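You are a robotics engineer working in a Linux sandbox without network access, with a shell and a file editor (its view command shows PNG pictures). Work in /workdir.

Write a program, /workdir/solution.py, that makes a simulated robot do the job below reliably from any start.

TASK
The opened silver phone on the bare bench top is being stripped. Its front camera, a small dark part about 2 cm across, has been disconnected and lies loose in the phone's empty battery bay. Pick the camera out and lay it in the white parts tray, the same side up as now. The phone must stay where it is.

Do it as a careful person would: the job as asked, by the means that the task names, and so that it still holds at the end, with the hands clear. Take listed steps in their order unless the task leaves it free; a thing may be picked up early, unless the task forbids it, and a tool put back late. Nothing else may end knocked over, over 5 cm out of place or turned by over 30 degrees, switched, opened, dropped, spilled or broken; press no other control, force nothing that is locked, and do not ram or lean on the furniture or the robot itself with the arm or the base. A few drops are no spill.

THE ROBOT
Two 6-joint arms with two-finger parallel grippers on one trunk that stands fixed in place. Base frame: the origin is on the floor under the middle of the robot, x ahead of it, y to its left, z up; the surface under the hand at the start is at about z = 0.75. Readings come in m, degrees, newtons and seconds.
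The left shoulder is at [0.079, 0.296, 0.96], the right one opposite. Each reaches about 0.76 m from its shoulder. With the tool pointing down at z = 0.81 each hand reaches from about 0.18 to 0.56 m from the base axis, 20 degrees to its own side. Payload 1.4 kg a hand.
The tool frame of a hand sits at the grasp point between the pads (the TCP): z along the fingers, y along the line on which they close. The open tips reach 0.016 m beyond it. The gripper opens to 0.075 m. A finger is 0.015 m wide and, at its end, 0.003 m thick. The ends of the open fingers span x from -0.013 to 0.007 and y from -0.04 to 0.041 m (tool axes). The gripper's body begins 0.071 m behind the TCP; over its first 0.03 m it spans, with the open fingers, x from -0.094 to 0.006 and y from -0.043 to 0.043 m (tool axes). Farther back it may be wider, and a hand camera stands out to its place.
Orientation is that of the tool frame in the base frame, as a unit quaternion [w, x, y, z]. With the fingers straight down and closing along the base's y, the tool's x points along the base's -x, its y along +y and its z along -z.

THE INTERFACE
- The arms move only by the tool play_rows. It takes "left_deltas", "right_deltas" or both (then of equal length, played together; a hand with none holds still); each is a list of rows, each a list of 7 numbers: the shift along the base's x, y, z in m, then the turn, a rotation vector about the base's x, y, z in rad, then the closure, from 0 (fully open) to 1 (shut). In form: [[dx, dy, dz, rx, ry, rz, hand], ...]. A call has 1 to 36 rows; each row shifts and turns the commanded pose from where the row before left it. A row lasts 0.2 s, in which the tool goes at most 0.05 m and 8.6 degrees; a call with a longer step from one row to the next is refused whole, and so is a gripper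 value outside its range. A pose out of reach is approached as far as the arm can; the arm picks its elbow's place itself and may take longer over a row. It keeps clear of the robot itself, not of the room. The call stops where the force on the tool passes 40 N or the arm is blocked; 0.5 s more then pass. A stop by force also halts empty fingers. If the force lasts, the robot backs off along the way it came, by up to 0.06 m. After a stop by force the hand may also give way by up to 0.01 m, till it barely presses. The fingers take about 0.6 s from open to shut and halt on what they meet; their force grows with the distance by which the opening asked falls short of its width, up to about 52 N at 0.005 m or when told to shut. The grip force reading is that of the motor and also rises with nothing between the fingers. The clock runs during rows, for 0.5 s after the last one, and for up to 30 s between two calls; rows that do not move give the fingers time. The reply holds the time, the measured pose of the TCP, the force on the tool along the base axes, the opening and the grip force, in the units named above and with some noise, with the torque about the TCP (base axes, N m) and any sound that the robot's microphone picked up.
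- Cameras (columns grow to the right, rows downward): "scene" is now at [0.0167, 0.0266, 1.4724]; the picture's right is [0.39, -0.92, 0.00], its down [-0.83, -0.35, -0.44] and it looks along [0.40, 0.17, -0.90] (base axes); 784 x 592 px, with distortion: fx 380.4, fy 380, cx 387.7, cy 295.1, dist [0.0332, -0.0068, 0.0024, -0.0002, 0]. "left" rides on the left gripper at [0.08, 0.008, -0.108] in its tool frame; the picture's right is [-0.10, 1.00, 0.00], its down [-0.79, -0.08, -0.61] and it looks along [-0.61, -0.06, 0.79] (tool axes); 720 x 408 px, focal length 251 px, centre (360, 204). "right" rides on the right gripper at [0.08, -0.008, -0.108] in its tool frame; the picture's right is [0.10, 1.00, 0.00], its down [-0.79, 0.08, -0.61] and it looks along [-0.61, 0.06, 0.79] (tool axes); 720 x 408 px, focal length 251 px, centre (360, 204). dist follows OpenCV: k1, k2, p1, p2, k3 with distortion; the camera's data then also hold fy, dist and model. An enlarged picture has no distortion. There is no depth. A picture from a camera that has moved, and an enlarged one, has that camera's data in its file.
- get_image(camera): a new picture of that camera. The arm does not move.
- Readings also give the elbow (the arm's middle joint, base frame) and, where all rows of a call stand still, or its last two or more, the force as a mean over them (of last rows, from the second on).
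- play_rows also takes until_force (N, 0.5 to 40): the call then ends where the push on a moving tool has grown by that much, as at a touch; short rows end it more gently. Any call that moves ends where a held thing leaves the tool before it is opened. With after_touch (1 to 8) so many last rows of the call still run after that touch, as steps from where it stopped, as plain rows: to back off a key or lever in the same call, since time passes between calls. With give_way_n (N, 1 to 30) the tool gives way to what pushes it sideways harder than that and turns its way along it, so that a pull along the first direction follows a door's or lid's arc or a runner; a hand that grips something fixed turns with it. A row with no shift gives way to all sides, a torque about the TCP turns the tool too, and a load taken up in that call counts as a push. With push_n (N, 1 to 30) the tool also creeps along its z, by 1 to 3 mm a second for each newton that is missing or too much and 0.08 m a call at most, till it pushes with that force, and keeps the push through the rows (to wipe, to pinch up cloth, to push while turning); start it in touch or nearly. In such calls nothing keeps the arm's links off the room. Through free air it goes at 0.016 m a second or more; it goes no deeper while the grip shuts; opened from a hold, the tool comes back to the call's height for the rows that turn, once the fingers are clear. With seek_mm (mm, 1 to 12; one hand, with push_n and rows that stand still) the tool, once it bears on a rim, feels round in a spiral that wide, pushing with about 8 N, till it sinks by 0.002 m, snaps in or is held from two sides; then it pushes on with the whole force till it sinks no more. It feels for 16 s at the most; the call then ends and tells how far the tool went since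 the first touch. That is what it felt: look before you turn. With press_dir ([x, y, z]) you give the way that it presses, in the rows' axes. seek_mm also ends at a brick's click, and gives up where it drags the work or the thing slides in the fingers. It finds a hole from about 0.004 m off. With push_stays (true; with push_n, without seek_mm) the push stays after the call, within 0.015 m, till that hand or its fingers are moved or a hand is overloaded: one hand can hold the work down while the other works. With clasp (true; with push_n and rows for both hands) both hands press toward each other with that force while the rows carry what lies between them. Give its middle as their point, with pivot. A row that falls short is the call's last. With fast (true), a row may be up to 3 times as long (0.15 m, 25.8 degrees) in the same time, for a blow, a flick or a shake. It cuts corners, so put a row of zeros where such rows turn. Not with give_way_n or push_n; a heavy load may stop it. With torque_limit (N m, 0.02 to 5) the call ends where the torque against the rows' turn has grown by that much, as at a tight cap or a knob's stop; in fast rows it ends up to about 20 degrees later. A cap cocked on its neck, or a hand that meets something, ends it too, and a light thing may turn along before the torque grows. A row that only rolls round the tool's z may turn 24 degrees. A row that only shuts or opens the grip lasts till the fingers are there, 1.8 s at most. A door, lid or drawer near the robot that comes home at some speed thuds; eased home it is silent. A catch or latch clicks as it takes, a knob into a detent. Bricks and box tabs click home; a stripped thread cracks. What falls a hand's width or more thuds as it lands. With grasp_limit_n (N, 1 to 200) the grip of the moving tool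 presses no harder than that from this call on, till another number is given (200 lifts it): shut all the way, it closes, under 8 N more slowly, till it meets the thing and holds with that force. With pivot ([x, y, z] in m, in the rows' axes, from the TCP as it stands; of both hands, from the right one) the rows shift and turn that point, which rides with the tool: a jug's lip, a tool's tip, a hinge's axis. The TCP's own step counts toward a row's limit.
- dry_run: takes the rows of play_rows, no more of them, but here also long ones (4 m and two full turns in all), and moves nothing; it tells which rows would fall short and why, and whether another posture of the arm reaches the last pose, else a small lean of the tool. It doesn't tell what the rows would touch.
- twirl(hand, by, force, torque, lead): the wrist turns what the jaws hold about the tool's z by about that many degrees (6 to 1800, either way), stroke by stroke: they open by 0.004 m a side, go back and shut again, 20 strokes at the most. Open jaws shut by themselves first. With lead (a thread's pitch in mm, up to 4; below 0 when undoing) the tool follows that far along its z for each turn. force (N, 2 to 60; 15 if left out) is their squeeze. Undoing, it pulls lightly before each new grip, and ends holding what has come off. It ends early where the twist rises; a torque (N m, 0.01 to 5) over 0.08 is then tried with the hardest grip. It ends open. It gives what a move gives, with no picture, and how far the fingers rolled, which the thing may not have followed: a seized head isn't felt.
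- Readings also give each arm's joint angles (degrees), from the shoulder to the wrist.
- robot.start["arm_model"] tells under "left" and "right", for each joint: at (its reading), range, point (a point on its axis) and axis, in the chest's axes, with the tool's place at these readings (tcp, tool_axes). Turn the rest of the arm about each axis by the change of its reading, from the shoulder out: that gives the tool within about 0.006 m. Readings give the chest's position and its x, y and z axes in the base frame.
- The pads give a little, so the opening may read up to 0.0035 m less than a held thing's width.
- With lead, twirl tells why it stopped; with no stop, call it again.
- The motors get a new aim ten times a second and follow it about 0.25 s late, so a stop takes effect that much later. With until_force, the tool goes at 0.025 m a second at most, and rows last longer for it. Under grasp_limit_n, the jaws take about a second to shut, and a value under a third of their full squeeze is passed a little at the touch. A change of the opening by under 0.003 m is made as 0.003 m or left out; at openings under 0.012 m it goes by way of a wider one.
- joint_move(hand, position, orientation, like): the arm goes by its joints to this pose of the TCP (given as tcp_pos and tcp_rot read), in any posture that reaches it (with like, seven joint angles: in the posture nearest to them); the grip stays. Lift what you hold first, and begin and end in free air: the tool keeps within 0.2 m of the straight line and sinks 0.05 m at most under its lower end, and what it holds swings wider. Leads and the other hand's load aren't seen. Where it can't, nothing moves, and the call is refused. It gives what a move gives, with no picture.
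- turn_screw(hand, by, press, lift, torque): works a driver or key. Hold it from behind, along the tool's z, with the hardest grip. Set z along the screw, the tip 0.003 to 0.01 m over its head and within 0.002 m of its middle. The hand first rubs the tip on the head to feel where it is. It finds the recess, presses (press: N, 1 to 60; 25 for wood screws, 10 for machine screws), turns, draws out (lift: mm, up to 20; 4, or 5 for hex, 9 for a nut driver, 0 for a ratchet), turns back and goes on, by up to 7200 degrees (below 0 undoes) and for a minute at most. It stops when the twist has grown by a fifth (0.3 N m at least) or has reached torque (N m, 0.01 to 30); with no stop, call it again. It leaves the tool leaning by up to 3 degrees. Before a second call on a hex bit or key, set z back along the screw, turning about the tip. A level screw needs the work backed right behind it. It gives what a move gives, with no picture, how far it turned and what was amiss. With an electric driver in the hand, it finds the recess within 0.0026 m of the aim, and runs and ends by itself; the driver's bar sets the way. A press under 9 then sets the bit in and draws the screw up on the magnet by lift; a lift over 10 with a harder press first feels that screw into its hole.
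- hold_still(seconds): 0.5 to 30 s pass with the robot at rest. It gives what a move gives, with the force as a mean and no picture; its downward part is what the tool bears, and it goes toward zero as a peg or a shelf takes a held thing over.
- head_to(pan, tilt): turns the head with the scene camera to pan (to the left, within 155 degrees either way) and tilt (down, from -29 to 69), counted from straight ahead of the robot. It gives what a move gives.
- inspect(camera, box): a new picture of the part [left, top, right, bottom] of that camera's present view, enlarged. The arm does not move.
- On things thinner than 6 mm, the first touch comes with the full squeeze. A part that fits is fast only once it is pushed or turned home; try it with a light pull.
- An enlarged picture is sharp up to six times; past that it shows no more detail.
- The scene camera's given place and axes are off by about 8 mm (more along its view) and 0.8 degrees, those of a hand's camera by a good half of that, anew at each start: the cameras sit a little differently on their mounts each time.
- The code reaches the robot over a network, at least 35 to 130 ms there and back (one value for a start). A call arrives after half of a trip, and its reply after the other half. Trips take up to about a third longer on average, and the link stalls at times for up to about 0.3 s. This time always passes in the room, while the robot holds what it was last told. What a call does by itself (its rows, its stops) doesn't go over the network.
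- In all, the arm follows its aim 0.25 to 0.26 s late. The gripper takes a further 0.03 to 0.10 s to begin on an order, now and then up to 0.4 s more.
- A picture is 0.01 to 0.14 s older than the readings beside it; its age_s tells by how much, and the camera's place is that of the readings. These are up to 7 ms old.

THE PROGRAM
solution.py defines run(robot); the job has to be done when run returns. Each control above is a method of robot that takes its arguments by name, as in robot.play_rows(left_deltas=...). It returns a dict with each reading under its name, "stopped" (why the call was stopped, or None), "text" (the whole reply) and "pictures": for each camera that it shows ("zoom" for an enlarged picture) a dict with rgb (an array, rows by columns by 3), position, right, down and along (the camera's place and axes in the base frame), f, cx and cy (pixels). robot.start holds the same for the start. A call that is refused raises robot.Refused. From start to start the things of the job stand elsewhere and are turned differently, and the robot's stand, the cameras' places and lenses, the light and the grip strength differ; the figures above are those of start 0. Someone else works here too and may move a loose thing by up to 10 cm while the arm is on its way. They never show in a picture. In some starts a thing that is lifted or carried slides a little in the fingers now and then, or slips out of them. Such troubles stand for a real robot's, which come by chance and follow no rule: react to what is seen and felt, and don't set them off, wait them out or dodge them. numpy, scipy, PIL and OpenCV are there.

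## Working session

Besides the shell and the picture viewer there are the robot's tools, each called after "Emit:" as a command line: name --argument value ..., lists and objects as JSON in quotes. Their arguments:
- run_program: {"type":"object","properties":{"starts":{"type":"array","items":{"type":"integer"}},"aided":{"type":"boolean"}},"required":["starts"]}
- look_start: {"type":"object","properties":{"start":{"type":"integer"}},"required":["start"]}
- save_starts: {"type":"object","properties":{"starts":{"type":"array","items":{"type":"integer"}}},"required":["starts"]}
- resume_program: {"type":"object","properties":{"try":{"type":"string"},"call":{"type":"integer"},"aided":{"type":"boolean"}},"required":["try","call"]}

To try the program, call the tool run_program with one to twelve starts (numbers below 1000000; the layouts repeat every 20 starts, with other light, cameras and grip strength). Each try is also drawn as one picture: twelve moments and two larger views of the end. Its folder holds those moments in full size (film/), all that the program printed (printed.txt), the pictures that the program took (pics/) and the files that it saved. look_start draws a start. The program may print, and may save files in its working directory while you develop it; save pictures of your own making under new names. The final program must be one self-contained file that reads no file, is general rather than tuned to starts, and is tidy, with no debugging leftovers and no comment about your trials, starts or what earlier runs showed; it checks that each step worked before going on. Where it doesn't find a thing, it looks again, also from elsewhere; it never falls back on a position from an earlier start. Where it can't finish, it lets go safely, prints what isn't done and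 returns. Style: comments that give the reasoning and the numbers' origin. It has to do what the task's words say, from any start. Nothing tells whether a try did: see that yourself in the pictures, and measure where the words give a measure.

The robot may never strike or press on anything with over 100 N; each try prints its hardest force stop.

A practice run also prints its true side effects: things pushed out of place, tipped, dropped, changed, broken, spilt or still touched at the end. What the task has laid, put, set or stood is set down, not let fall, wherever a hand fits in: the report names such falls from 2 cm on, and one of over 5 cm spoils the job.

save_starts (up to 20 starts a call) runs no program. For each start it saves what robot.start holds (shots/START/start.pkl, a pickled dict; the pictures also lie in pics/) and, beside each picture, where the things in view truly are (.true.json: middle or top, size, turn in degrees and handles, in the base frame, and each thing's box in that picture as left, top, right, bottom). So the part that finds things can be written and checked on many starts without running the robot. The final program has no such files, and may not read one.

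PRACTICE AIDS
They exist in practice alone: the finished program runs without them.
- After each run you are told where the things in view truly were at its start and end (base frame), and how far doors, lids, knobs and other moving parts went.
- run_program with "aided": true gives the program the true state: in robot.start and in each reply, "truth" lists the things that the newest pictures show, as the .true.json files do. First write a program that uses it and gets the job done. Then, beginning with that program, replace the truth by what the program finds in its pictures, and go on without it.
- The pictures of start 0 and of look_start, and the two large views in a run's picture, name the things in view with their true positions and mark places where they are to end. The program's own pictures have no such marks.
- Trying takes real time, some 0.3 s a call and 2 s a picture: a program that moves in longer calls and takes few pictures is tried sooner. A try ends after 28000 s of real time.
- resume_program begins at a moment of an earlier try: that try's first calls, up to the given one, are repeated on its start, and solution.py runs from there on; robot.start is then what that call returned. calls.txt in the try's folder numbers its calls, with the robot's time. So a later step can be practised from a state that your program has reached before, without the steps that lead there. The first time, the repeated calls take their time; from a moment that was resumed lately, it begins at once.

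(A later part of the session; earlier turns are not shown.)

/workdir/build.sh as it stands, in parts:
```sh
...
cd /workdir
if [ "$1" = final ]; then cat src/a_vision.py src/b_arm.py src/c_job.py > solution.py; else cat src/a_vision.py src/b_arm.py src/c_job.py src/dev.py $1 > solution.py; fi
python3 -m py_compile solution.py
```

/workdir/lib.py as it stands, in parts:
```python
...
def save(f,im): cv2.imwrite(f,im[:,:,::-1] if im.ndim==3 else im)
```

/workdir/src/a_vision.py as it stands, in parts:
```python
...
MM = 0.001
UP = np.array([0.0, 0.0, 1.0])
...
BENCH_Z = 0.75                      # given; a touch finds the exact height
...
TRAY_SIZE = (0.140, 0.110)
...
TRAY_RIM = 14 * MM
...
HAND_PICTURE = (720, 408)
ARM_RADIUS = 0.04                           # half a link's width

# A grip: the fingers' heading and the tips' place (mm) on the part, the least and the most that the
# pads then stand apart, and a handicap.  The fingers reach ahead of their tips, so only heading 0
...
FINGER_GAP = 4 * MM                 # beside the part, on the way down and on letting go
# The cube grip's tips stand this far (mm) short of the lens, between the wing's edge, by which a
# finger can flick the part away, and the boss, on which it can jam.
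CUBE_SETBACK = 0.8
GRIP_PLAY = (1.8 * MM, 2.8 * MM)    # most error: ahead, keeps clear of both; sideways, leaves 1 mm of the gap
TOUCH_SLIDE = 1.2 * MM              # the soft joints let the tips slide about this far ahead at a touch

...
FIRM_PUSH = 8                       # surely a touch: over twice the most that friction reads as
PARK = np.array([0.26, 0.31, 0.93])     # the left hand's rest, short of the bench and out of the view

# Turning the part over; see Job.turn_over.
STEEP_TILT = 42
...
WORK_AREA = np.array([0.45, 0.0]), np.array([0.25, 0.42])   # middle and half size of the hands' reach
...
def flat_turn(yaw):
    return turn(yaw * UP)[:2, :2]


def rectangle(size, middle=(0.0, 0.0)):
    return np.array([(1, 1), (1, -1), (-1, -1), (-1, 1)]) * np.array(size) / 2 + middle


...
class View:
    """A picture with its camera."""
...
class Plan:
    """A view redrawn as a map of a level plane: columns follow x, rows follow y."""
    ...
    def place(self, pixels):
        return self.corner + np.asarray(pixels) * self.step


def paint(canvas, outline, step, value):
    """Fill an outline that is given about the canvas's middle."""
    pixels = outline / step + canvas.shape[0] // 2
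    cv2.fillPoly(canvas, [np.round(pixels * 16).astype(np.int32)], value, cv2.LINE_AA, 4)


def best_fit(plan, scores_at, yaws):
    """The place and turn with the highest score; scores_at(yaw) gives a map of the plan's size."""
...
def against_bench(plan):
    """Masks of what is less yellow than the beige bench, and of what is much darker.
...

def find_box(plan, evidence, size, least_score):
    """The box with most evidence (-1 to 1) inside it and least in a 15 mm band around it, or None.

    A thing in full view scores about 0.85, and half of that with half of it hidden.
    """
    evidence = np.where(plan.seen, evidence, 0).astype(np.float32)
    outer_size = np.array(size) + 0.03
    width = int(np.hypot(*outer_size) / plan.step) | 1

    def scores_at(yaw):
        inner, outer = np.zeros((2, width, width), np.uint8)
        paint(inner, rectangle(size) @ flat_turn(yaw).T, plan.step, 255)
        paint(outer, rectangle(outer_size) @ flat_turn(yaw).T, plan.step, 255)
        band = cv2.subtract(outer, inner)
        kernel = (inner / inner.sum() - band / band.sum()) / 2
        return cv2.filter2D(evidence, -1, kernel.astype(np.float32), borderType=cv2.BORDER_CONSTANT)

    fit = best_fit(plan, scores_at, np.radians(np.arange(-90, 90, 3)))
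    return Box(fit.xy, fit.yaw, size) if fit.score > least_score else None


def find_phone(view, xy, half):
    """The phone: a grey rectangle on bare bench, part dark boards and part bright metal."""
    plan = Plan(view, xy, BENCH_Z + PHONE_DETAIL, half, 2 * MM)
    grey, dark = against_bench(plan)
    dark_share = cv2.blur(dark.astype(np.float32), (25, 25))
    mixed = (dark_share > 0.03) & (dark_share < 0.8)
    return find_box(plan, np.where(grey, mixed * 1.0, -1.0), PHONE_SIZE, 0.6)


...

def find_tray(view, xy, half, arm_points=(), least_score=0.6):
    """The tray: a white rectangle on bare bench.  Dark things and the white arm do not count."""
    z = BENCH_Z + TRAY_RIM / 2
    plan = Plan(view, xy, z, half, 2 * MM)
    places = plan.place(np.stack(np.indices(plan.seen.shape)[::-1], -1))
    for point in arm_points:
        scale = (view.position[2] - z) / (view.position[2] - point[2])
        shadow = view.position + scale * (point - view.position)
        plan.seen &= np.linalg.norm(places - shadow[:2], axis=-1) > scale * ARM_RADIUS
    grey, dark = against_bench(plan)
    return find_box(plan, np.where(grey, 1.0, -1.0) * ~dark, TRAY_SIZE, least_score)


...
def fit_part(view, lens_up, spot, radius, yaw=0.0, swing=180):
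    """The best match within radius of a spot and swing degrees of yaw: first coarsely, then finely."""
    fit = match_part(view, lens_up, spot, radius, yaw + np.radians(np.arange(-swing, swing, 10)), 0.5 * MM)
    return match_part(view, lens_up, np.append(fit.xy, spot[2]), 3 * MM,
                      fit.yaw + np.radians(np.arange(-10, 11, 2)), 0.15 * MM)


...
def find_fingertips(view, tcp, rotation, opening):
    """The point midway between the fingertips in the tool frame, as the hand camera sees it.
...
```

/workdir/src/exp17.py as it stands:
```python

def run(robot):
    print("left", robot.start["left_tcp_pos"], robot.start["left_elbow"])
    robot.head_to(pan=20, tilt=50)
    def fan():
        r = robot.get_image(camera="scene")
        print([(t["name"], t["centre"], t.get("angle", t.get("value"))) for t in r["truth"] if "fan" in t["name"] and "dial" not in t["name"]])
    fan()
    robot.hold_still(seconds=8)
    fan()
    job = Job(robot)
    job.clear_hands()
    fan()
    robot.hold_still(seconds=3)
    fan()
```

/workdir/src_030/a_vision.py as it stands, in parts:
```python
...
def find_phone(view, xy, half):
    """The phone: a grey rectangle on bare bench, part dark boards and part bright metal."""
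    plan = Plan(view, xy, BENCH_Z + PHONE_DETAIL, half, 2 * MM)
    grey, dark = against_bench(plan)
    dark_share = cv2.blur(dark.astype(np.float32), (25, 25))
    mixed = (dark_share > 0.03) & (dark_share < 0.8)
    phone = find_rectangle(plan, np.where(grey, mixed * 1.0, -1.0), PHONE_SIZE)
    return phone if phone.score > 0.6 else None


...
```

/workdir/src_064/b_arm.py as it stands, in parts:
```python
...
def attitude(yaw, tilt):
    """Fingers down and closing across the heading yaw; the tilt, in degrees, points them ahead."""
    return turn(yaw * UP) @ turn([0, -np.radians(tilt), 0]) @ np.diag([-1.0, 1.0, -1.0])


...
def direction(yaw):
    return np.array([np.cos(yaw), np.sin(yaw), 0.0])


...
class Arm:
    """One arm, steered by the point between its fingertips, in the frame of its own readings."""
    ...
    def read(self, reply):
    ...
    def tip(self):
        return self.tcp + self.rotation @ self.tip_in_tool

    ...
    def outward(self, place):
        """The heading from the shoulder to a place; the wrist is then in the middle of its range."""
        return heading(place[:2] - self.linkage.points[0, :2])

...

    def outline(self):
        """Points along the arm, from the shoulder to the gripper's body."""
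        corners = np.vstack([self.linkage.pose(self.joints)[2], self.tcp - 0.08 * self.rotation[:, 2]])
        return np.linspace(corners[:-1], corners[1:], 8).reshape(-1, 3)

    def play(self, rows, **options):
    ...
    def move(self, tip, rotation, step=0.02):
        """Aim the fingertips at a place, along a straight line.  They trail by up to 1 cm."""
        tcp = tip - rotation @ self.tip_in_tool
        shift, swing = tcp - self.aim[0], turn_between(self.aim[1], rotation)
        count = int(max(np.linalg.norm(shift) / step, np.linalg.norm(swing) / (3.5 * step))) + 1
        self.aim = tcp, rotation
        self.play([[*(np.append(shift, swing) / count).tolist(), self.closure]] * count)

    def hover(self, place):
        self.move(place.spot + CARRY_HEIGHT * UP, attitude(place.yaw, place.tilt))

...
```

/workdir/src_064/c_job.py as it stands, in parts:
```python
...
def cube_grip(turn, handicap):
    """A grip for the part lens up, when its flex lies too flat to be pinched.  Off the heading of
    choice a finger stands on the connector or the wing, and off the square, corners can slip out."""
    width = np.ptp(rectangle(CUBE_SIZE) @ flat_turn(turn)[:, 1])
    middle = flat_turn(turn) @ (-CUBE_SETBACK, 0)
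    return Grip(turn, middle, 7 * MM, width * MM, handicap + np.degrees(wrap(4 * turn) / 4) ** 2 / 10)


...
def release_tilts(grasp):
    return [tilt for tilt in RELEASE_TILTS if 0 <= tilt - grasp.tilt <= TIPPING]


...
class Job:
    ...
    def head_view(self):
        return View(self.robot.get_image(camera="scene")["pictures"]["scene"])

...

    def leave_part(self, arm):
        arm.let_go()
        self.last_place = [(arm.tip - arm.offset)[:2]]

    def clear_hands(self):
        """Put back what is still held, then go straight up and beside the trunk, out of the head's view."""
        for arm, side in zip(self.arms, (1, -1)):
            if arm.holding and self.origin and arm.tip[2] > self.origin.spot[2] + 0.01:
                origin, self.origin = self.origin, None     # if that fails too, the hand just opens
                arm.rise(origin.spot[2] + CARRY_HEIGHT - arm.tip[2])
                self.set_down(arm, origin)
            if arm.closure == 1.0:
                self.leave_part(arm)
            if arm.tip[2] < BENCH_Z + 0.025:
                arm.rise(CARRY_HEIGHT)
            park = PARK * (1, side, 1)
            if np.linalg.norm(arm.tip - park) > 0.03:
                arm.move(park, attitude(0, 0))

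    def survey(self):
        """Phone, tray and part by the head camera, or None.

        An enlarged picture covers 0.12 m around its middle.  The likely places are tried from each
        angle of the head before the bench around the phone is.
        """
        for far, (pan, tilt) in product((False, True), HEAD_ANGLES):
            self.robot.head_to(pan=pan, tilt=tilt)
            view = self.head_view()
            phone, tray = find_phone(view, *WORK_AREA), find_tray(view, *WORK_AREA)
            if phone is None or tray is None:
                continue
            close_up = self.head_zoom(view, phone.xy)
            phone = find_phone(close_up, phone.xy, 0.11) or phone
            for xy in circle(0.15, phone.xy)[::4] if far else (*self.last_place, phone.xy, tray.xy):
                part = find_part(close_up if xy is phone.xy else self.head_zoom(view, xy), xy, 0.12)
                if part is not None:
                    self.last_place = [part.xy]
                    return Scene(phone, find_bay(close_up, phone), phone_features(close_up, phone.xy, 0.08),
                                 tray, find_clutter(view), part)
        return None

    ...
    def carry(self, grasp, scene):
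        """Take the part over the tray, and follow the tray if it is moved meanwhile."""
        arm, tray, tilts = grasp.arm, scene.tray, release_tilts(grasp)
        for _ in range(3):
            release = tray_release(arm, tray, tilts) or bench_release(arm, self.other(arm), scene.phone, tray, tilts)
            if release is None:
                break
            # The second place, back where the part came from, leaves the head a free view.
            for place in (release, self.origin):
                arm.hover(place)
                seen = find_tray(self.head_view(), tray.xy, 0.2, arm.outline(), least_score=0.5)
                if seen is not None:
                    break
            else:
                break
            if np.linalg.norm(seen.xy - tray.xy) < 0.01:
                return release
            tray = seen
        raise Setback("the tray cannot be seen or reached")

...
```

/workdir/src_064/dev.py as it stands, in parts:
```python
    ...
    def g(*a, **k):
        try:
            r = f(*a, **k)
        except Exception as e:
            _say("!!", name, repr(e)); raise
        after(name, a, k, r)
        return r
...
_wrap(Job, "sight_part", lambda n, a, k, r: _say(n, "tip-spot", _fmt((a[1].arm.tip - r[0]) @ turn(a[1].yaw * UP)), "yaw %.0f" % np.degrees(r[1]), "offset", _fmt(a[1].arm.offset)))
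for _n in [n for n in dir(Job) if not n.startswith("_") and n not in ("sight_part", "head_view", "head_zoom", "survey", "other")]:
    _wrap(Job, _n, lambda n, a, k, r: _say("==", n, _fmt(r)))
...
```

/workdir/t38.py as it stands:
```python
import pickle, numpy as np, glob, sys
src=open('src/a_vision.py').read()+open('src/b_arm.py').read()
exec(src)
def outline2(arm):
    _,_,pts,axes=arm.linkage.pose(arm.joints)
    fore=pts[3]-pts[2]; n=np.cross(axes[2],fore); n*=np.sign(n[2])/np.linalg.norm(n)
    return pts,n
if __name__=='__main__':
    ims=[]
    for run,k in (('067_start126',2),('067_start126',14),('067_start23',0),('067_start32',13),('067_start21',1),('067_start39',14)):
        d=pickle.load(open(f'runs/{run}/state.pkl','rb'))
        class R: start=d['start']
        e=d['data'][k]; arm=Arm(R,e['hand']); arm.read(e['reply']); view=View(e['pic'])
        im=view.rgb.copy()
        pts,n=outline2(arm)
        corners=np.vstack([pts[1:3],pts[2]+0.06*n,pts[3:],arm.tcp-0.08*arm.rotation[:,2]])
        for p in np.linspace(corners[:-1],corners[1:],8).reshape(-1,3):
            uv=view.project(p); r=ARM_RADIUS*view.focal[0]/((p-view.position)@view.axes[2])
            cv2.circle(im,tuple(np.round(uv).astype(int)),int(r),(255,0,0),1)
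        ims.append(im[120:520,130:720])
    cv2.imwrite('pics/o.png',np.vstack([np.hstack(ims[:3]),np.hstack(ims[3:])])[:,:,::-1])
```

View /workdir/pics/o.png

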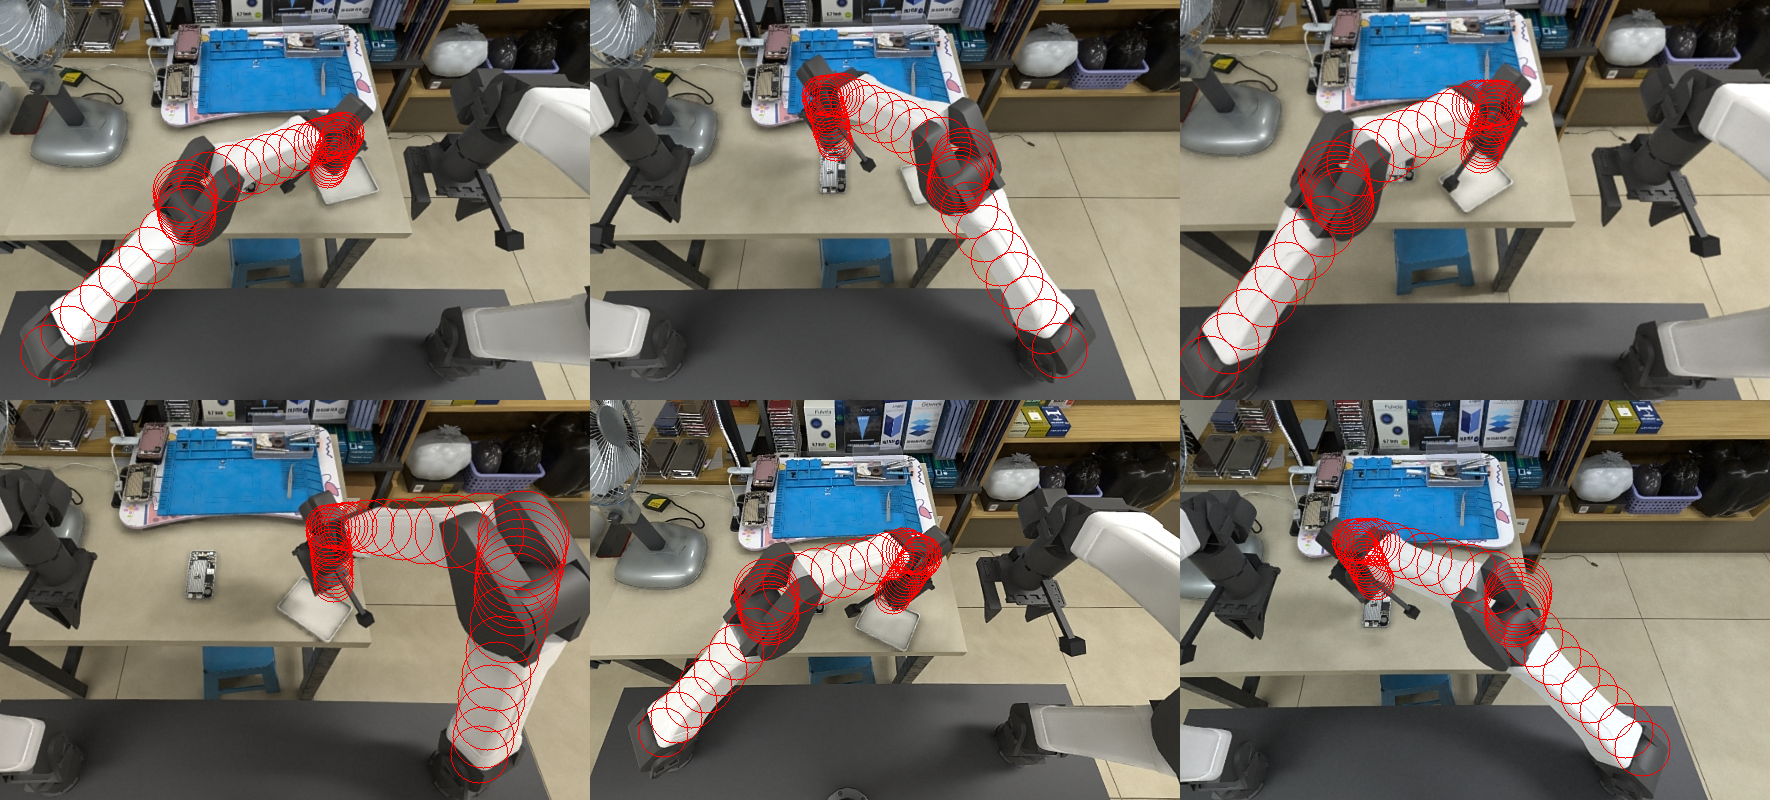

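```bash
cd /workdir; cat > t39.py <<'EOF'
from t38 import *
from multiprocessing import Pool
def white(arm):
    pts,n=outline2(arm)
    return np.vstack([np.linspace(pts[1],pts[2],8),np.linspace(pts[2]+0.06*n,pts[3],8)])
def evid(view, xy, half, arm_points=()):
    z = BENCH_Z + TRAY_RIM / 2
    plan = Plan(view, xy, z, half, 2 * MM)
    places = plan.place(np.stack(np.indices(plan.seen.shape)[::-1], -1))
    for point in arm_points:
        scale = (view.position[2] - z) / (view.position[2] - point[2])
        shadow = view.position + scale * (point - view.position)
        plan.seen &= np.linalg.norm(places - shadow[:2], axis=-1) > scale * ARM_RADIUS
    grey, dark = against_bench(plan)
    return plan, (np.where(grey,1.0,-1.0)*~dark*plan.seen).astype(np.float32)
def fb(plan,evidence,size,c):
    outer_size = np.array(size) + 0.03
    width = int(np.hypot(*outer_size) / plan.step) | 1
    def mean(mask):
        k=(mask/mask.sum()).astype(np.float32)
        f=lambda e: cv2.filter2D(e,-1,k,borderType=cv2.BORDER_CONSTANT)
        return f(evidence) if c is None else f(evidence)*(1+c)/(f(np.abs(evidence))+c)
    def scores_at(yaw):
        inner, outer = np.zeros((2, width, width), np.uint8)
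        paint(inner, rectangle(size) @ flat_turn(yaw).T, plan.step, 255)
        paint(outer, rectangle(outer_size) @ flat_turn(yaw).T, plan.step, 255)
        return (mean(inner)-mean(cv2.subtract(outer, inner)))/2
    return best_fit(plan, scores_at, np.radians(np.arange(-90, 90, 3)))
def one(run):
    cv2.setNumThreads(1)
    d=pickle.load(open(f'runs/{run}/state.pkl','rb')); out=[]
    class R: start=d['start']
    for k,e in enumerate(d['data']):
        arm=Arm(R,e['hand']); arm.read(e['reply']); view=View(e['pic']); t=d['tray'][0]
        aim=e['aim'] if np.linalg.norm(e['aim']-t)<0.13 else t
        res=[]
        for pts,c in ((arm.outline(),None),(white(arm),None),(white(arm),0.25),(white(arm),0.1)):
            plan,ev=evid(view,aim,0.2,pts); f=fb(plan,ev,TRAY_SIZE,c)
            res.append((np.linalg.norm(f.xy-t)*1e3,f.score))
        out.append((run,k,e['hand'],np.linalg.norm(e['aim']-t)*1e3,res))
    return out
if __name__=='__main__':
    with Pool(6) as p: out=sum(p.map(one,[r[5:] for r in glob.glob('runs/067*')]),[])
    for run,k,h,dist,res in out:
        if max(r[0] for r in res)>7 or min(r[1] for r in res)<0.55: print(run[9:],k,h,'%.0f'%dist,'  '.join('%4.0f %.2f'%r for r in res))
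    A=np.array([o[4] for o in out]); print(len(A)); print(np.percentile(A[:,:,0],[50,90],axis=0).round(1)); print(np.percentile(A[:,:,1],[10,50,90],axis=0).round(2))
EOF
python3 t39.py
```

```text
126 1 left 18    6 0.54     6 0.69     5 0.84     5 0.87
126 5 left 86   11 0.28    12 0.41     4 0.72     4 0.81
126 6 left 36    6 0.43     6 0.58     4 0.81     4 0.86
126 7 left 32    5 0.51     5 0.66     5 0.84     5 0.87
126 9 left 89   25 0.23     5 0.31     3 0.64     3 0.77
126 10 left 86  118 0.23     6 0.28     4 0.62     4 0.75
126 14 right 268  118 0.26    23 0.32     3 0.65     3 0.78
126 17 right 117    3 0.51     3 0.70     1 0.82     1 0.85
23 5 left 109  199 0.33   199 0.33     4 0.63     4 0.78
23 6 left 88    5 0.54     3 0.68     3 0.84     3 0.87
32 5 left 46    4 0.46     5 0.55     5 0.79     5 0.84
32 6 left 101   20 0.62    20 0.63     4 0.81     4 0.84
32 7 left 66    6 0.55     4 0.62     4 0.77     4 0.79
32 14 right 300    6 0.28     6 0.36     4 0.70     4 0.81
32 17 right 74   20 0.38    20 0.49    20 0.70    20 0.75
32 21 right 31    4 0.53     4 0.61     3 0.78     4 0.81
21 10 right 62    4 0.43     4 0.57     4 0.73   227 0.80
37 3 right 273    3 0.38    20 0.41     3 0.75     3 0.84
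39 4 left 41    3 0.46     3 0.48     1 0.72     1 0.78
39 5 left 81   29 0.24    29 0.30     8 0.58     8 0.68
39 6 left 99  327 0.27   327 0.27   328 0.52    42 0.63
39 7 left 19    1 0.54     1 0.51     1 0.71     1 0.75
39 14 right 277  194 0.36   200 0.30   129 0.57   129 0.70
39 21 right 48    4 0.53     3 0.57     1 0.81     1 0.87
114
[[2.5 2.  1.9 1.8]
 [6.  5.6 4.  4.2]]
[[0.43 0.5  0.73 0.78]
 [0.72 0.77 0.85 0.87]
 [0.91 0.91 0.93 0.94]]
```

```bash
cd /workdir; cat > t40.py <<'EOF'
import json, numpy as np, sys
from PIL import Image
exec(open('src/a_vision.py').read()+open('src/b_arm.py').read())
def V(p):
    j=json.load(open(p+'.json')); j['rgb']=np.array(Image.open(p+'.png').convert('RGB')); return View(j)
P='runs/064_start126/pics/'
A=np.array([[0.10,1,0],[-0.79,0.08,-0.61],[-0.61,0.06,0.79]]); A=Rotation.from_matrix(A).as_matrix()
def pose(v):
    R=v.axes.T@A; return v.position-R@np.array([0.08,-0.008,-0.108]),R
v=V(P+'010_zoom'); tcp,R=pose(v); tt=find_fingertips(v,tcp,R,0.075); print(tt*1e3)
for n in ('028','040','052','072','083','099'):
    v=V(P+n+'_zoom'); tcp,R=pose(v); tip=tcp+R@tt
    f=fit_part(v,True,np.append(tip[:2],tip[2] if n in('040','072','099') else 0.759),0.012,0,30)
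    print(n,(tip*1e3).round(1),((tip[:2]-f.xy)*1e3).round(1),round(f.score,2),np.degrees(f.yaw).round(), 'tilt',np.degrees(np.arcsin(R[0,2])).round())
ims=[np.array(Image.open(P+n+'_zoom.png').convert('RGB'))[170:330,270:470] for n in ('040','072','099')]
Image.fromarray(np.hstack(ims)).resize((1500,400),Image.BICUBIC).save('pics/o.png')
EOF
python3 t40.py
```

```text
[10.86174035 -0.02132204  8.26421103]
028 [475.   54.6 767.5] [1.5 3. ] 0.79 0.0 tilt 24.0
040 [475.4  53.7 759.9] [1.7 1.3] 0.81 0.0 tilt 24.0
052 [472.7  50.6 768.6] [-4.  -1.2] 0.76 -2.0 tilt 23.0
072 [475.9  52.1 759.7] [2.  0.6] 0.81 0.0 tilt 24.0
083 [473.   50.4 768.6] [-3.2 -1.7] 0.76 -2.0 tilt 23.0
099 [470.9  51.4 760.1] [-2.  -1.9] 0.8 -2.0 tilt 24.0
```

View /workdir/pics/o.png

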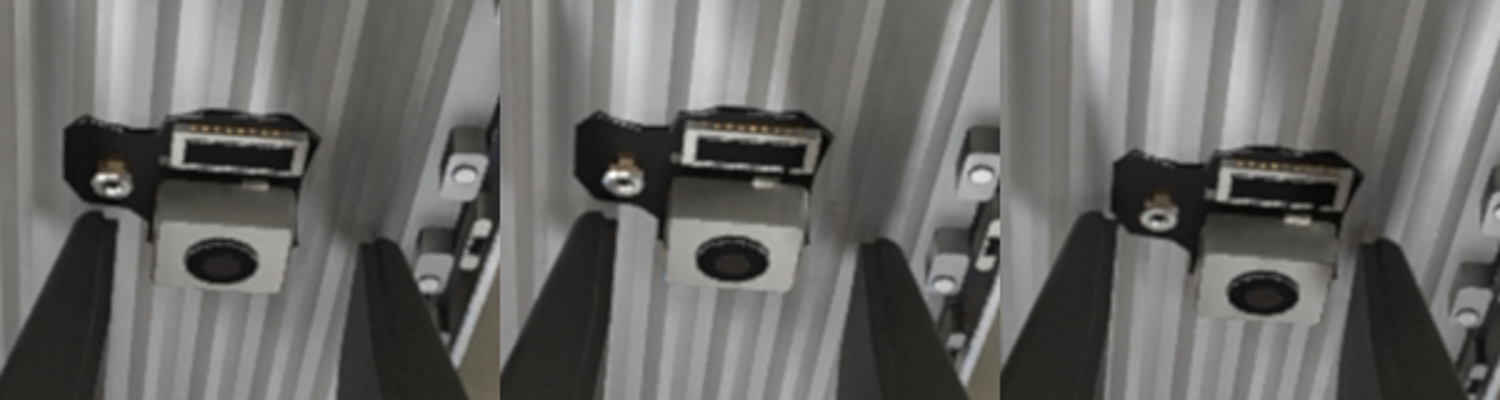

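```bash
cd /workdir; cat t33.py; cat src/exp14.py; ls runs | sed 's/_.*//' | uniq -c | tail -22 | tr '\n' ' '
```

```text
import sys,re,glob,numpy as np
for pat in sys.argv[1:]:
  allv=[]
  for f in sorted(glob.glob("runs/%s*/dev.txt"%pat)):
    L=open(f).read().split("\n"); v=[]
    for i,l in enumerate(L):
        if l.startswith("touch_down"):
            s=[x for x in L[i+1:i+5] if x.startswith("sight_part")]
            if s and not any(x.startswith(("open_to","shut")) for x in L[i+1:i+3]): v.append(eval(re.search(r"\[.*?\]",s[0])[0]))
    if not v: continue
    v=np.array(v); allv.append(v[:1])
    if len(v)>8: print(f[5:16],len(v),"along %.1f sd %.1f"%(v[:,0].mean(),v[:,0].std()),"across %.1f sd %.1f"%(v[:,1].mean(),v[:,1].std()),"out",((v[:,0]<-1)|(v[:,0]>2.6)|(abs(v[:,1])>2.8)).sum())
  a=np.vstack(allv); print(pat,"first touches",len(a),"along %.1f sd %.1f"%(a[:,0].mean(),a[:,0].std()),"out",((a[:,0]<-1)|(a[:,0]>2.6)|(abs(a[:,1])>2.8)).sum(),np.sort(a[:,0]).tolist() if len(a)>10 else "")

_att=attitude; WING_UP=0
def attitude(yaw,tilt):
    return turn(yaw*UP)@turn([-np.radians(WING_UP),0,0])@_att(0,tilt)
def _exp(robot):
    global WING_UP
    job=Job(robot); rng=np.random.default_rng(int(abs(robot.start["left_tcp_pos"][0]*1e4+robot.start["right_tcp_pos"][1]*1e6)))
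    scene=None; out={}; n=0
    for _ in range(2*N_GRIPS):
        if n>=N_GRIPS: break
        key=SETS[n%len(SETS)]; aim,how=key
        try:
            if scene is None:
                WING_UP=0; job.missed.clear(); job.clear_hands(); scene=job.survey()
                if scene is None: break
                if not scene.part.lens_up: job.advance(scene); scene=None; continue
                grasp=job.pick(scene); arm=grasp.arm
                home=tray_release(arm,scene.tray,release_tilts(grasp))
                job.set_down(arm,home)
                if grasp.grip.turn: scene=None; continue
                z=arm.tip[2]; home=home._replace(spot=arm.tip); arm.rise(0.016)
                scene=scene._replace(part=Part((home.spot-arm.offset)[:2],home.yaw,True)); grasp=grasp._replace(yaw=home.yaw,tilt=home.tilt)
                spot,y=job.sight_part(grasp,scene,home.spot,z); grasp=grasp._replace(yaw=y)
            WING_UP=rng.uniform(-2,2)
            grasp=grasp._replace(grip=grasp.grip._replace(middle=(aim,0)))
            arm.move(spot+0.014*UP+np.append(rng.uniform(-1.5,1.5,2)*MM,0),arm.skew.T@attitude(grasp.yaw+rng.normal()*0.04,grasp.tilt))
            spot,_=job.sight_part(grasp,scene,spot,z)
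            job.straddle(grasp,scene,spot); spot=arm.tip; z=spot[2]
            grasp=grasp._replace(grip=grasp.grip._replace(middle=(0,0)))
            s0,y0=job.sight_part(grasp,scene,spot,z); F=turn(grasp.yaw*UP); rel=(arm.tip-s0)@F; t0=arm.tip
            if abs(rel[1])<GRIP_PLAY[1]:
                if how=="push": arm.move(arm.aimed_tip-4*MM*UP,arm.aim[1])
                if how=="step": arm.open_to(12*MM)
                if how=="slow": arm.shut(5)
                t1=arm.tip; push=arm.push; n+=1
                arm.shut(); o=arm.opening
                try: s1,y1=job.sight_part(grasp,scene,s0,z); rel1=(arm.tip-s1)@F
                except Setback: s1=None
                _say("GRIP",key,"open %.1f"%(o*1e3),"rel",_fmt(rel),"tipmove",_fmt((t1-t0)@F),"push %.1f"%push,"after",_fmt(rel1) if s1 is not None else None,"dyaw %.0f"%np.degrees(wrap(y1-y0)) if s1 is not None else "","roll %.1f"%WING_UP)
                out.setdefault(key,[]).append(int(o>7*MM))
                if s1 is None or o<7*MM: arm.open_to(18*MM); scene=None; continue
                if np.linalg.norm((arm.tip-home.spot)[:2])>15*MM or abs(wrap(y1-home.yaw))>0.3:
                    arm.rise(0.012); arm.move(home.spot+0.012*UP,arm.skew.T@attitude(home.yaw,grasp.tilt)); arm.touch_down(home.spot)
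                    s1=np.append(arm.tip[:2],z); y1=home.yaw
                arm.open_to(grasp.grip.width+2*FINGER_GAP)
            else: s1,y1=s0,y0
            arm.ease_off(); arm.move(arm.aimed_tip+0.018*UP,arm.aim[1],step=SLOW)
            scene=scene._replace(part=Part((s1-arm.offset)[:2],y1,True))
            spot,y=job.sight_part(grasp,scene,s1,z)
            scene=scene._replace(part=Part((spot-arm.offset)[:2],y,True)); grasp=grasp._replace(yaw=y)
        except Setback as e:
            _say("SETBACK",e); scene=None
    print("; ".join("%s %d/%d"%(k,sum(v),len(v)) for k,v in out.items()))
N_GRIPS=45; SETS=[(-CUBE_SETBACK,"")]
_run=_exp
      4 047       4 048       1 049       1 050       4 051       2 052       1 053       4 054       1 055       1 056       3 057       4 058       3 059       4 060       3 061       1 062       4 063       9 064       1 065       1 066       6 067       2 068 
```

```bash
cd /workdir; python3 - <<'EOF'
import glob,re,numpy as np
rows=[]
for f in sorted(glob.glob('runs/0[56]*/dev.txt')):
    for l in open(f):
        m=re.search(r'GRIP (.*?) open (\S+) rel (\[.*?\])',l)
        if m: rows.append((f[5:8],m[1],float(m[2]),*eval(m[3])[:2], 'after None' in l))
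print(len(rows), sorted(set((r[0],r[1]) for r in rows)))
A=np.array([r[2:] for r in rows],float)
ok=(A[:,0]>7)&(A[:,0]<11.9)
xs=[-5,-2.6,-1.7,-0.8,0.1,1.0,2,5]; ys=[-3,-1.5,-0.5,0.5,1.5,3]
print('      ',ys)
for a,b in zip(xs,xs[1:]):
    print('%5.1f..%4.1f'%(a,b),['%d/%d'%((~ok[s]).sum(),s.sum()) for c,d in zip(ys,ys[1:]) for s in [(A[:,1]>=a)&(A[:,1]<b)&(A[:,2]>=c)&(A[:,2]<d)]])
for r,o in zip(rows,ok):
    if not o and -2.7<r[3]<1.1: print(r)
EOF
```

```text
612 [('051', 'ease'), ('051', 'ease8'), ('051', 'plain'), ('051', 'slow'), ('051', 'step'), ('052', 'hard'), ('057', "(-5, -1.7, '')"), ('057', "(-5, 1.3, '')"), ('057', "(-5, 1.3, 'slow')"), ('057', "(-5, 1.3, 'up')"), ('057', "(5, 1.3, '')"), ('058', "(0, 0, '')"), ('058', "(4, -1, '')"), ('058', "(4, 0, '')"), ('059', "(-2.5, '')"), ('059', "(-4, '')"), ('059', "(0.5, '')"), ('060', "(-2.2, '')"), ('061', "(-2.2, '')")]
       [-3, -1.5, -0.5, 0.5, 1.5, 3]
 -5.0..-2.6 ['0/0', '0/4', '1/19', '0/23', '0/2']
 -2.6..-1.7 ['0/1', '1/9', '0/33', '0/38', '0/3']
 -1.7..-0.8 ['0/0', '0/16', '1/70', '0/44', '0/5']
 -0.8.. 0.1 ['0/0', '0/21', '2/52', '1/43', '0/2']
  0.1.. 1.0 ['2/2', '0/10', '0/35', '0/21', '0/3']
  1.0.. 2.0 ['0/2', '0/7', '3/34', '1/28', '0/2']
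  2.0.. 5.0 ['0/4', '1/12', '3/40', '1/23', '0/2']
('057', "(-5, -1.7, '')", 0.0, -0.5, -0.5, True)
('058', "(4, -1, '')", 0.0, 1.0, -0.2, False)
('059', "(0.5, '')", 0.0, -0.1, 0.6, False)
('060', "(-2.2, '')", 0.0, 0.9, -2.1, False)
('060', "(-2.2, '')", 0.0, -2.6, -0.9, True)
('060', "(-2.2, '')", 0.0, 0.9, -1.7, False)
('061', "(-2.2, '')", 0.0, -0.1, -0.5, False)
('061', "(-2.2, '')", 0.0, -1.4, 0.1, False)
```

```bash
cd /workdir; python3 - <<'EOF'
import glob,re,numpy as np
R={'left':[], 'right':[]}
for f in sorted(glob.glob('runs/0[3456]*/dev.txt')):
    if int(f[5:8])<36: continue
    L=open(f).read().split('\n'); g=None; first=False; last=None
    for i,l in enumerate(L):
        m=re.search(r'choose_grasp Grasp\((\w+) (\S+) (\S+) g(\S+)\)',l)
        if m: g=m; first=True; cube='floor 1 cube' in L[i+1]
        if l.startswith('sight_part'):
            e=eval(re.search(r"\[.*?\]",l)[0])
            if first and e[2]==0 and cube and g[4]=='0':
                # slide in readings during the touch
                T=[eval(re.search(r"tip (\[.*?\])",x)[1]) for x in L[i-16:i] if x.startswith('   move')]
                zf=T[-1][2]; free=[t for t in T if t[2]>zf+1.2]
                sl=np.array(T[-1][:2])-free[-1][:2] if free else [np.nan]*2
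                R[g[1]].append((int(f[5:8]),float(g[2]),float(g[3]),*e[:2],*sl)); first=False
for h,v in R.items():
    v=np.array(v); print(h,len(v),'along %.1f sd %.1f across %.1f sd %.1f'%(v[:,3].mean(),v[:,3].std(),v[:,4].mean(),v[:,4].std()),'slide',np.nanmean(v[:,5:],0).round(1))
    print(np.sort(v[:,4]).tolist())
print(np.array(R['right']).round(1))
EOF
```

```text
left 89 along 1.6 sd 1.7 across 0.0 sd 1.1 slide [ 0. -0.]
[-5.6, -2.3, -1.9, -1.9, -1.8, -1.7, -1.6, -1.5, -1.5, -1.3, -1.3, -0.9, -0.9, -0.9, -0.8, -0.8, -0.7, -0.7, -0.6, -0.6, -0.6, -0.6, -0.5, -0.5, -0.4, -0.3, -0.3, -0.3, -0.3, -0.2, -0.2, -0.2, -0.2, -0.2, -0.1, -0.1, 0.0, 0.0, 0.0, 0.1, 0.1, 0.1, 0.2, 0.2, 0.2, 0.3, 0.3, 0.4, 0.4, 0.4, 0.4, 0.4, 0.4, 0.4, 0.5, 0.5, 0.5, 0.6, 0.6, 0.6, 0.6, 0.6, 0.7, 0.7, 0.7, 0.8, 0.8, 0.8, 0.8, 0.8, 0.9, 0.9, 0.9, 0.9, 1.0, 1.0, 1.0, 1.0, 1.1, 1.1, 1.1, 1.2, 1.2, 1.2, 1.3, 1.3, 1.4, 1.4, 1.5]
right 7 along 2.3 sd 0.9 across 0.9 sd 0.8 slide [0.6 0.6]
[-0.4, 0.1, 0.4, 1.0, 1.4, 1.8, 2.0]
[[36.   0.   9.   2.9  1.8  2.7  2.1]
 [36.  32.   6.   3.9 -0.4 -0.3  1. ]
 [36.   6.   6.   1.7  2.   0.5 -0.5]
 [38.  -2.   6.   1.7  0.4 -2.1 -0.6]
 [38.   0.   9.   1.1  0.1  2.2  1.6]
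 [66.   0.  27.   1.9  1.   1.4  0.4]
 [66.   0.  24.   2.6  1.4 -0.5  0.3]]
```

```bash
cd /workdir; python3 - <<'EOF'
import re
def sub(path, old, new):
    s=open(path).read(); assert s.count(old)==1,(path,old,s.count(old)); open(path,'w').write(s.replace(old,new))
A,B,C='src/a_vision.py','src/b_arm.py','src/c_job.py'
sub(A,'''def find_box(plan, evidence, size, least_score):
    """The box with most evidence (-1 to 1) inside it and least in a 15 mm band around it, or None.

    A thing in full view scores about 0.85, and half of that with half of it hidden.
    """
    evidence = np.where(plan.seen, evidence, 0).astype(np.float32)
    outer_size = np.array(size) + 0.03
    width = int(np.hypot(*outer_size) / plan.step) | 1

''','''def find_box(plan, evidence, size):
    """The box with most evidence (-1 to 1) inside it and least in a 15 mm band around it, or None.

    A thing in full view scores about 0.85, and 0.7 with half of it hidden; a box whose inside is
    all hidden scores 0.5 at most.
    """
    layers = np.dstack([evidence * plan.seen, plan.seen]).astype(np.float32)
    outer_size = np.array(size) + 0.03
    width = int(np.hypot(*outer_size) / plan.step) | 1

    def mean(mask):
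        """Over what is seen, or the box would shy from hidden places; a little less, the less is seen."""
        sums = cv2.filter2D(layers, -1, (mask / mask.sum()).astype(np.float32), borderType=cv2.BORDER_CONSTANT)
        return sums[..., 0] / (0.8 * sums[..., 1] + 0.2)

''')
sub(A,'''        band = cv2.subtract(outer, inner)
        kernel = (inner / inner.sum() - band / band.sum()) / 2
        return cv2.filter2D(evidence, -1, kernel.astype(np.float32), borderType=cv2.BORDER_CONSTANT)
''','''        return (mean(inner) - mean(cv2.subtract(outer, inner))) / 2
''')
sub(A,"if fit.score > least_score else None\n\n\ndef find_phone","if fit.score > 0.6 else None\n\n\ndef find_phone")
sub(A,"PHONE_SIZE, 0.6)","PHONE_SIZE)")
sub(A,'''def find_tray(view, xy, half, arm_points=(), least_score=0.6):
    """The tray: a white rectangle on bare bench.  Dark things and the white arm do not count."""''',
'''def find_tray(view, xy, half, link_points):
    """The tray: a white rectangle on bare bench.  The arms' white links and all dark things may hide it."""''')
sub(A,"for point in arm_points:","for point in link_points:")
sub(A,'''    return find_box(plan, np.where(grey, 1.0, -1.0) * ~dark, TRAY_SIZE, least_score)''',
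'''    plan.seen &= ~dark
    return find_box(plan, np.where(grey, 1.0, -1.0), TRAY_SIZE)''')
sub(A,'''ARM_RADIUS = 0.04                           # half a link's width
''','''ARM_RADIUS = 0.04                           # half a link's width
FOREARM_RISE = 0.06                         # it begins this far over the elbow's axis
''')
sub(A,'''# The cube grip's tips stand this far (mm) short of the lens, between the wing's edge, by which a
# finger can flick the part away, and the boss, on which it can jam.
CUBE_SETBACK = 0.8
GRIP_PLAY = (1.8 * MM, 2.8 * MM)    # most error: ahead, keeps clear of both; sideways, leaves 1 mm of the gap
''','''# The cube grip's tips, in mm from the lens.  One of them then stands on the wing: inside its edges,
# by which it could flick the part away, and short of the boss, on which it could jam.
CUBE_AIM = (-0.8, 0.7)
GRIP_PLAY = (1.8 * MM, 2 * MM)      # the most error, ahead and sideways, that keeps it so
''')
sub(A,'''PARK = np.array([0.26, 0.31, 0.93])     # the left hand's rest, short of the bench and out of the view
''','''PARK = np.array([0.26, 0.31, 0.93])     # the left hand's rest, short of the bench and out of the view
DRAWN_IN = 0.16                     # from the shoulder; the wrist, 8 cm farther out, then stays short of the bench
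''')
sub(B,'''    def outline(self):
        """Points along the arm, from the shoulder to the gripper's body."""
        corners = np.vstack([self.linkage.pose(self.joints)[2], self.tcp - 0.08 * self.rotation[:, 2]])
        return np.linspace(corners[:-1], corners[1:], 8).reshape(-1, 3)
''','''    def link_points(self):
        """Points along the upper arm and the forearm."""
        shoulder, elbow, wrist = self.linkage.pose(self.joints)[2][1:4]
        return np.linspace([shoulder, elbow + FOREARM_RISE * UP], [elbow, wrist], 8).reshape(-1, 3)
''')
sub(B,'''    def hover(self, place):''','''    def draw_in(self):
        """Back toward the shoulder, through room that the arm itself has just filled."""
        shoulder = np.append(self.linkage.points[0, :2], PARK[2])
        self.move(shoulder + DRAWN_IN * direction(self.outward(self.tip)), attitude(0, 0))

    def hover(self, place):''')
sub(C,'''    middle = flat_turn(turn) @ (-CUBE_SETBACK, 0)
''','''    middle = flat_turn(turn) @ CUBE_AIM
''')
sub(C,'''    def leave_part(self, arm):''','''    def see_tray(self, view, xy, half):
        return find_tray(view, xy, half, np.vstack([arm.link_points() for arm in self.arms]))

    def leave_part(self, arm):''')
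sub(C,'''            park = PARK * (1, side, 1)
''','''            if side * arm.tip[1] > PARK[1] + 0.03:      # tall things stand at the bench's edge out there
                arm.draw_in()
            park = PARK * (1, side, 1)
''')
sub(C,"find_tray(view, *WORK_AREA)\n","self.see_tray(view, *WORK_AREA)\n")
sub(C,'''        """Take the part over the tray, and follow the tray if it is moved meanwhile."""
        arm, tray, tilts = grasp.arm, scene.tray, release_tilts(grasp)
        for _ in range(3):
''','''        """Take the part over the tray, and follow the tray if it is moved meanwhile.

        Two looks in a row must agree.  Half hidden, the tray can seem 2 cm off, which still leaves
        room for the part; so that much passes when looking again brings no better agreement.
        """
        arm, tray, tilts = grasp.arm, scene.tray, release_tilts(grasp)
        for agreement in (0.01, 0.01, 0.01, 0.025):
''')
sub(C,"find_tray(self.head_view(), tray.xy, 0.2, arm.outline(), least_score=0.5)","self.see_tray(self.head_view(), tray.xy, 0.2)")
sub(C,"if np.linalg.norm(seen.xy - tray.xy) < 0.01:","if np.linalg.norm(seen.xy - tray.xy) < agreement:")
sub('src/dev.py','"head_zoom", "survey", "other")','"head_zoom", "survey", "other", "see_tray")')
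sub('src/exp14.py','(-CUBE_SETBACK,"")','(CUBE_AIM[0],"")')
sub('src/exp14.py','middle=(aim,0)','middle=(aim,CUBE_AIM[1])')
sub('src/exp14.py','if abs(rel[1])<GRIP_PLAY[1]:','if True:')
EOF
cat > t41.py <<'EOF'
import pickle, numpy as np, glob, sys, json
from multiprocessing import Pool
from PIL import Image
exec(open('src/a_vision.py').read()+open('src/b_arm.py').read())
_bf=best_fit; last=[None]
def best_fit(*a):
    last[0]=_bf(*a); return last[0]
def one(run):
    cv2.setNumThreads(1)
    d=pickle.load(open(f'runs/{run}/state.pkl','rb')); out=[]
    class R: start=d['start']
    arms={h:Arm(R,h) for h in ('left','right')}
    for k,e in enumerate(d['data']):
        for a in arms.values(): a.read(e['reply'])
        view=View(e['pic']); t=d['tray'][0]
        aim=e['aim'] if np.linalg.norm(e['aim']-t)<0.13 else t
        find_tray(view,aim,0.2,np.vstack([a.link_points() for a in arms.values()])); f=last[0]
        out.append((run,k,e['hand'],np.linalg.norm(e['aim']-t)*1e3,np.linalg.norm(f.xy-t)*1e3,f.score))
    return out
def V(p):
    j=json.load(open(p+'.json')); j['rgb']=np.array(Image.open(p+'.png').convert('RGB')); return View(j)
old={}; exec(open('src_064/a_vision.py').read(),old)
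def two(run):
    cv2.setNumThreads(1)
    f=sorted(glob.glob(run+'/pics/*_scene.png'))
    if len(f)<2: return None
    v=V(f[1][:-4]); r=[]
    for new,o in ((lambda:find_tray(v,*WORK_AREA,[]),lambda:old['find_tray'](v,*WORK_AREA)),(lambda:find_phone(v,*WORK_AREA),lambda:old['find_phone'](v,*WORK_AREA))):
        n=new(); s=last[0].score; o=o()
        r+=[np.linalg.norm(n.xy-o.xy)*1e3 if n and o else -1,s]
    return run,r
if __name__=='__main__':
    with Pool(6) as p:
        out=sum(p.map(one,[r[5:] for r in glob.glob('runs/067*')]),[])
        for o in out:
            if o[4]>7 or o[5]<0.66: print(o[0],o[1],o[2],'%.0f %.0f %.2f'%o[3:])
        res=[r for r in p.map(two,glob.glob('runs/03[68]_*')+glob.glob('runs/04[06]_*')+glob.glob('runs/06[347]_*')) if r]
        A=np.array([r[1] for r in res]); print(len(A),A.min(0).round(2),A.max(0).round(2))
EOF
python3 t41.py; ./build.sh src/exp17.py
```

```text
067_start126 9 left 89 3 0.64
067_start126 10 left 86 4 0.62
067_start126 14 right 268 3 0.65
067_start23 5 left 109 4 0.63
067_start32 17 right 74 20 0.73
067_start39 5 left 81 8 0.58
067_start39 6 left 99 328 0.52
067_start39 14 right 277 129 0.56
34 [0.   0.8  0.   0.73] [0.   0.96 0.   0.85]
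```

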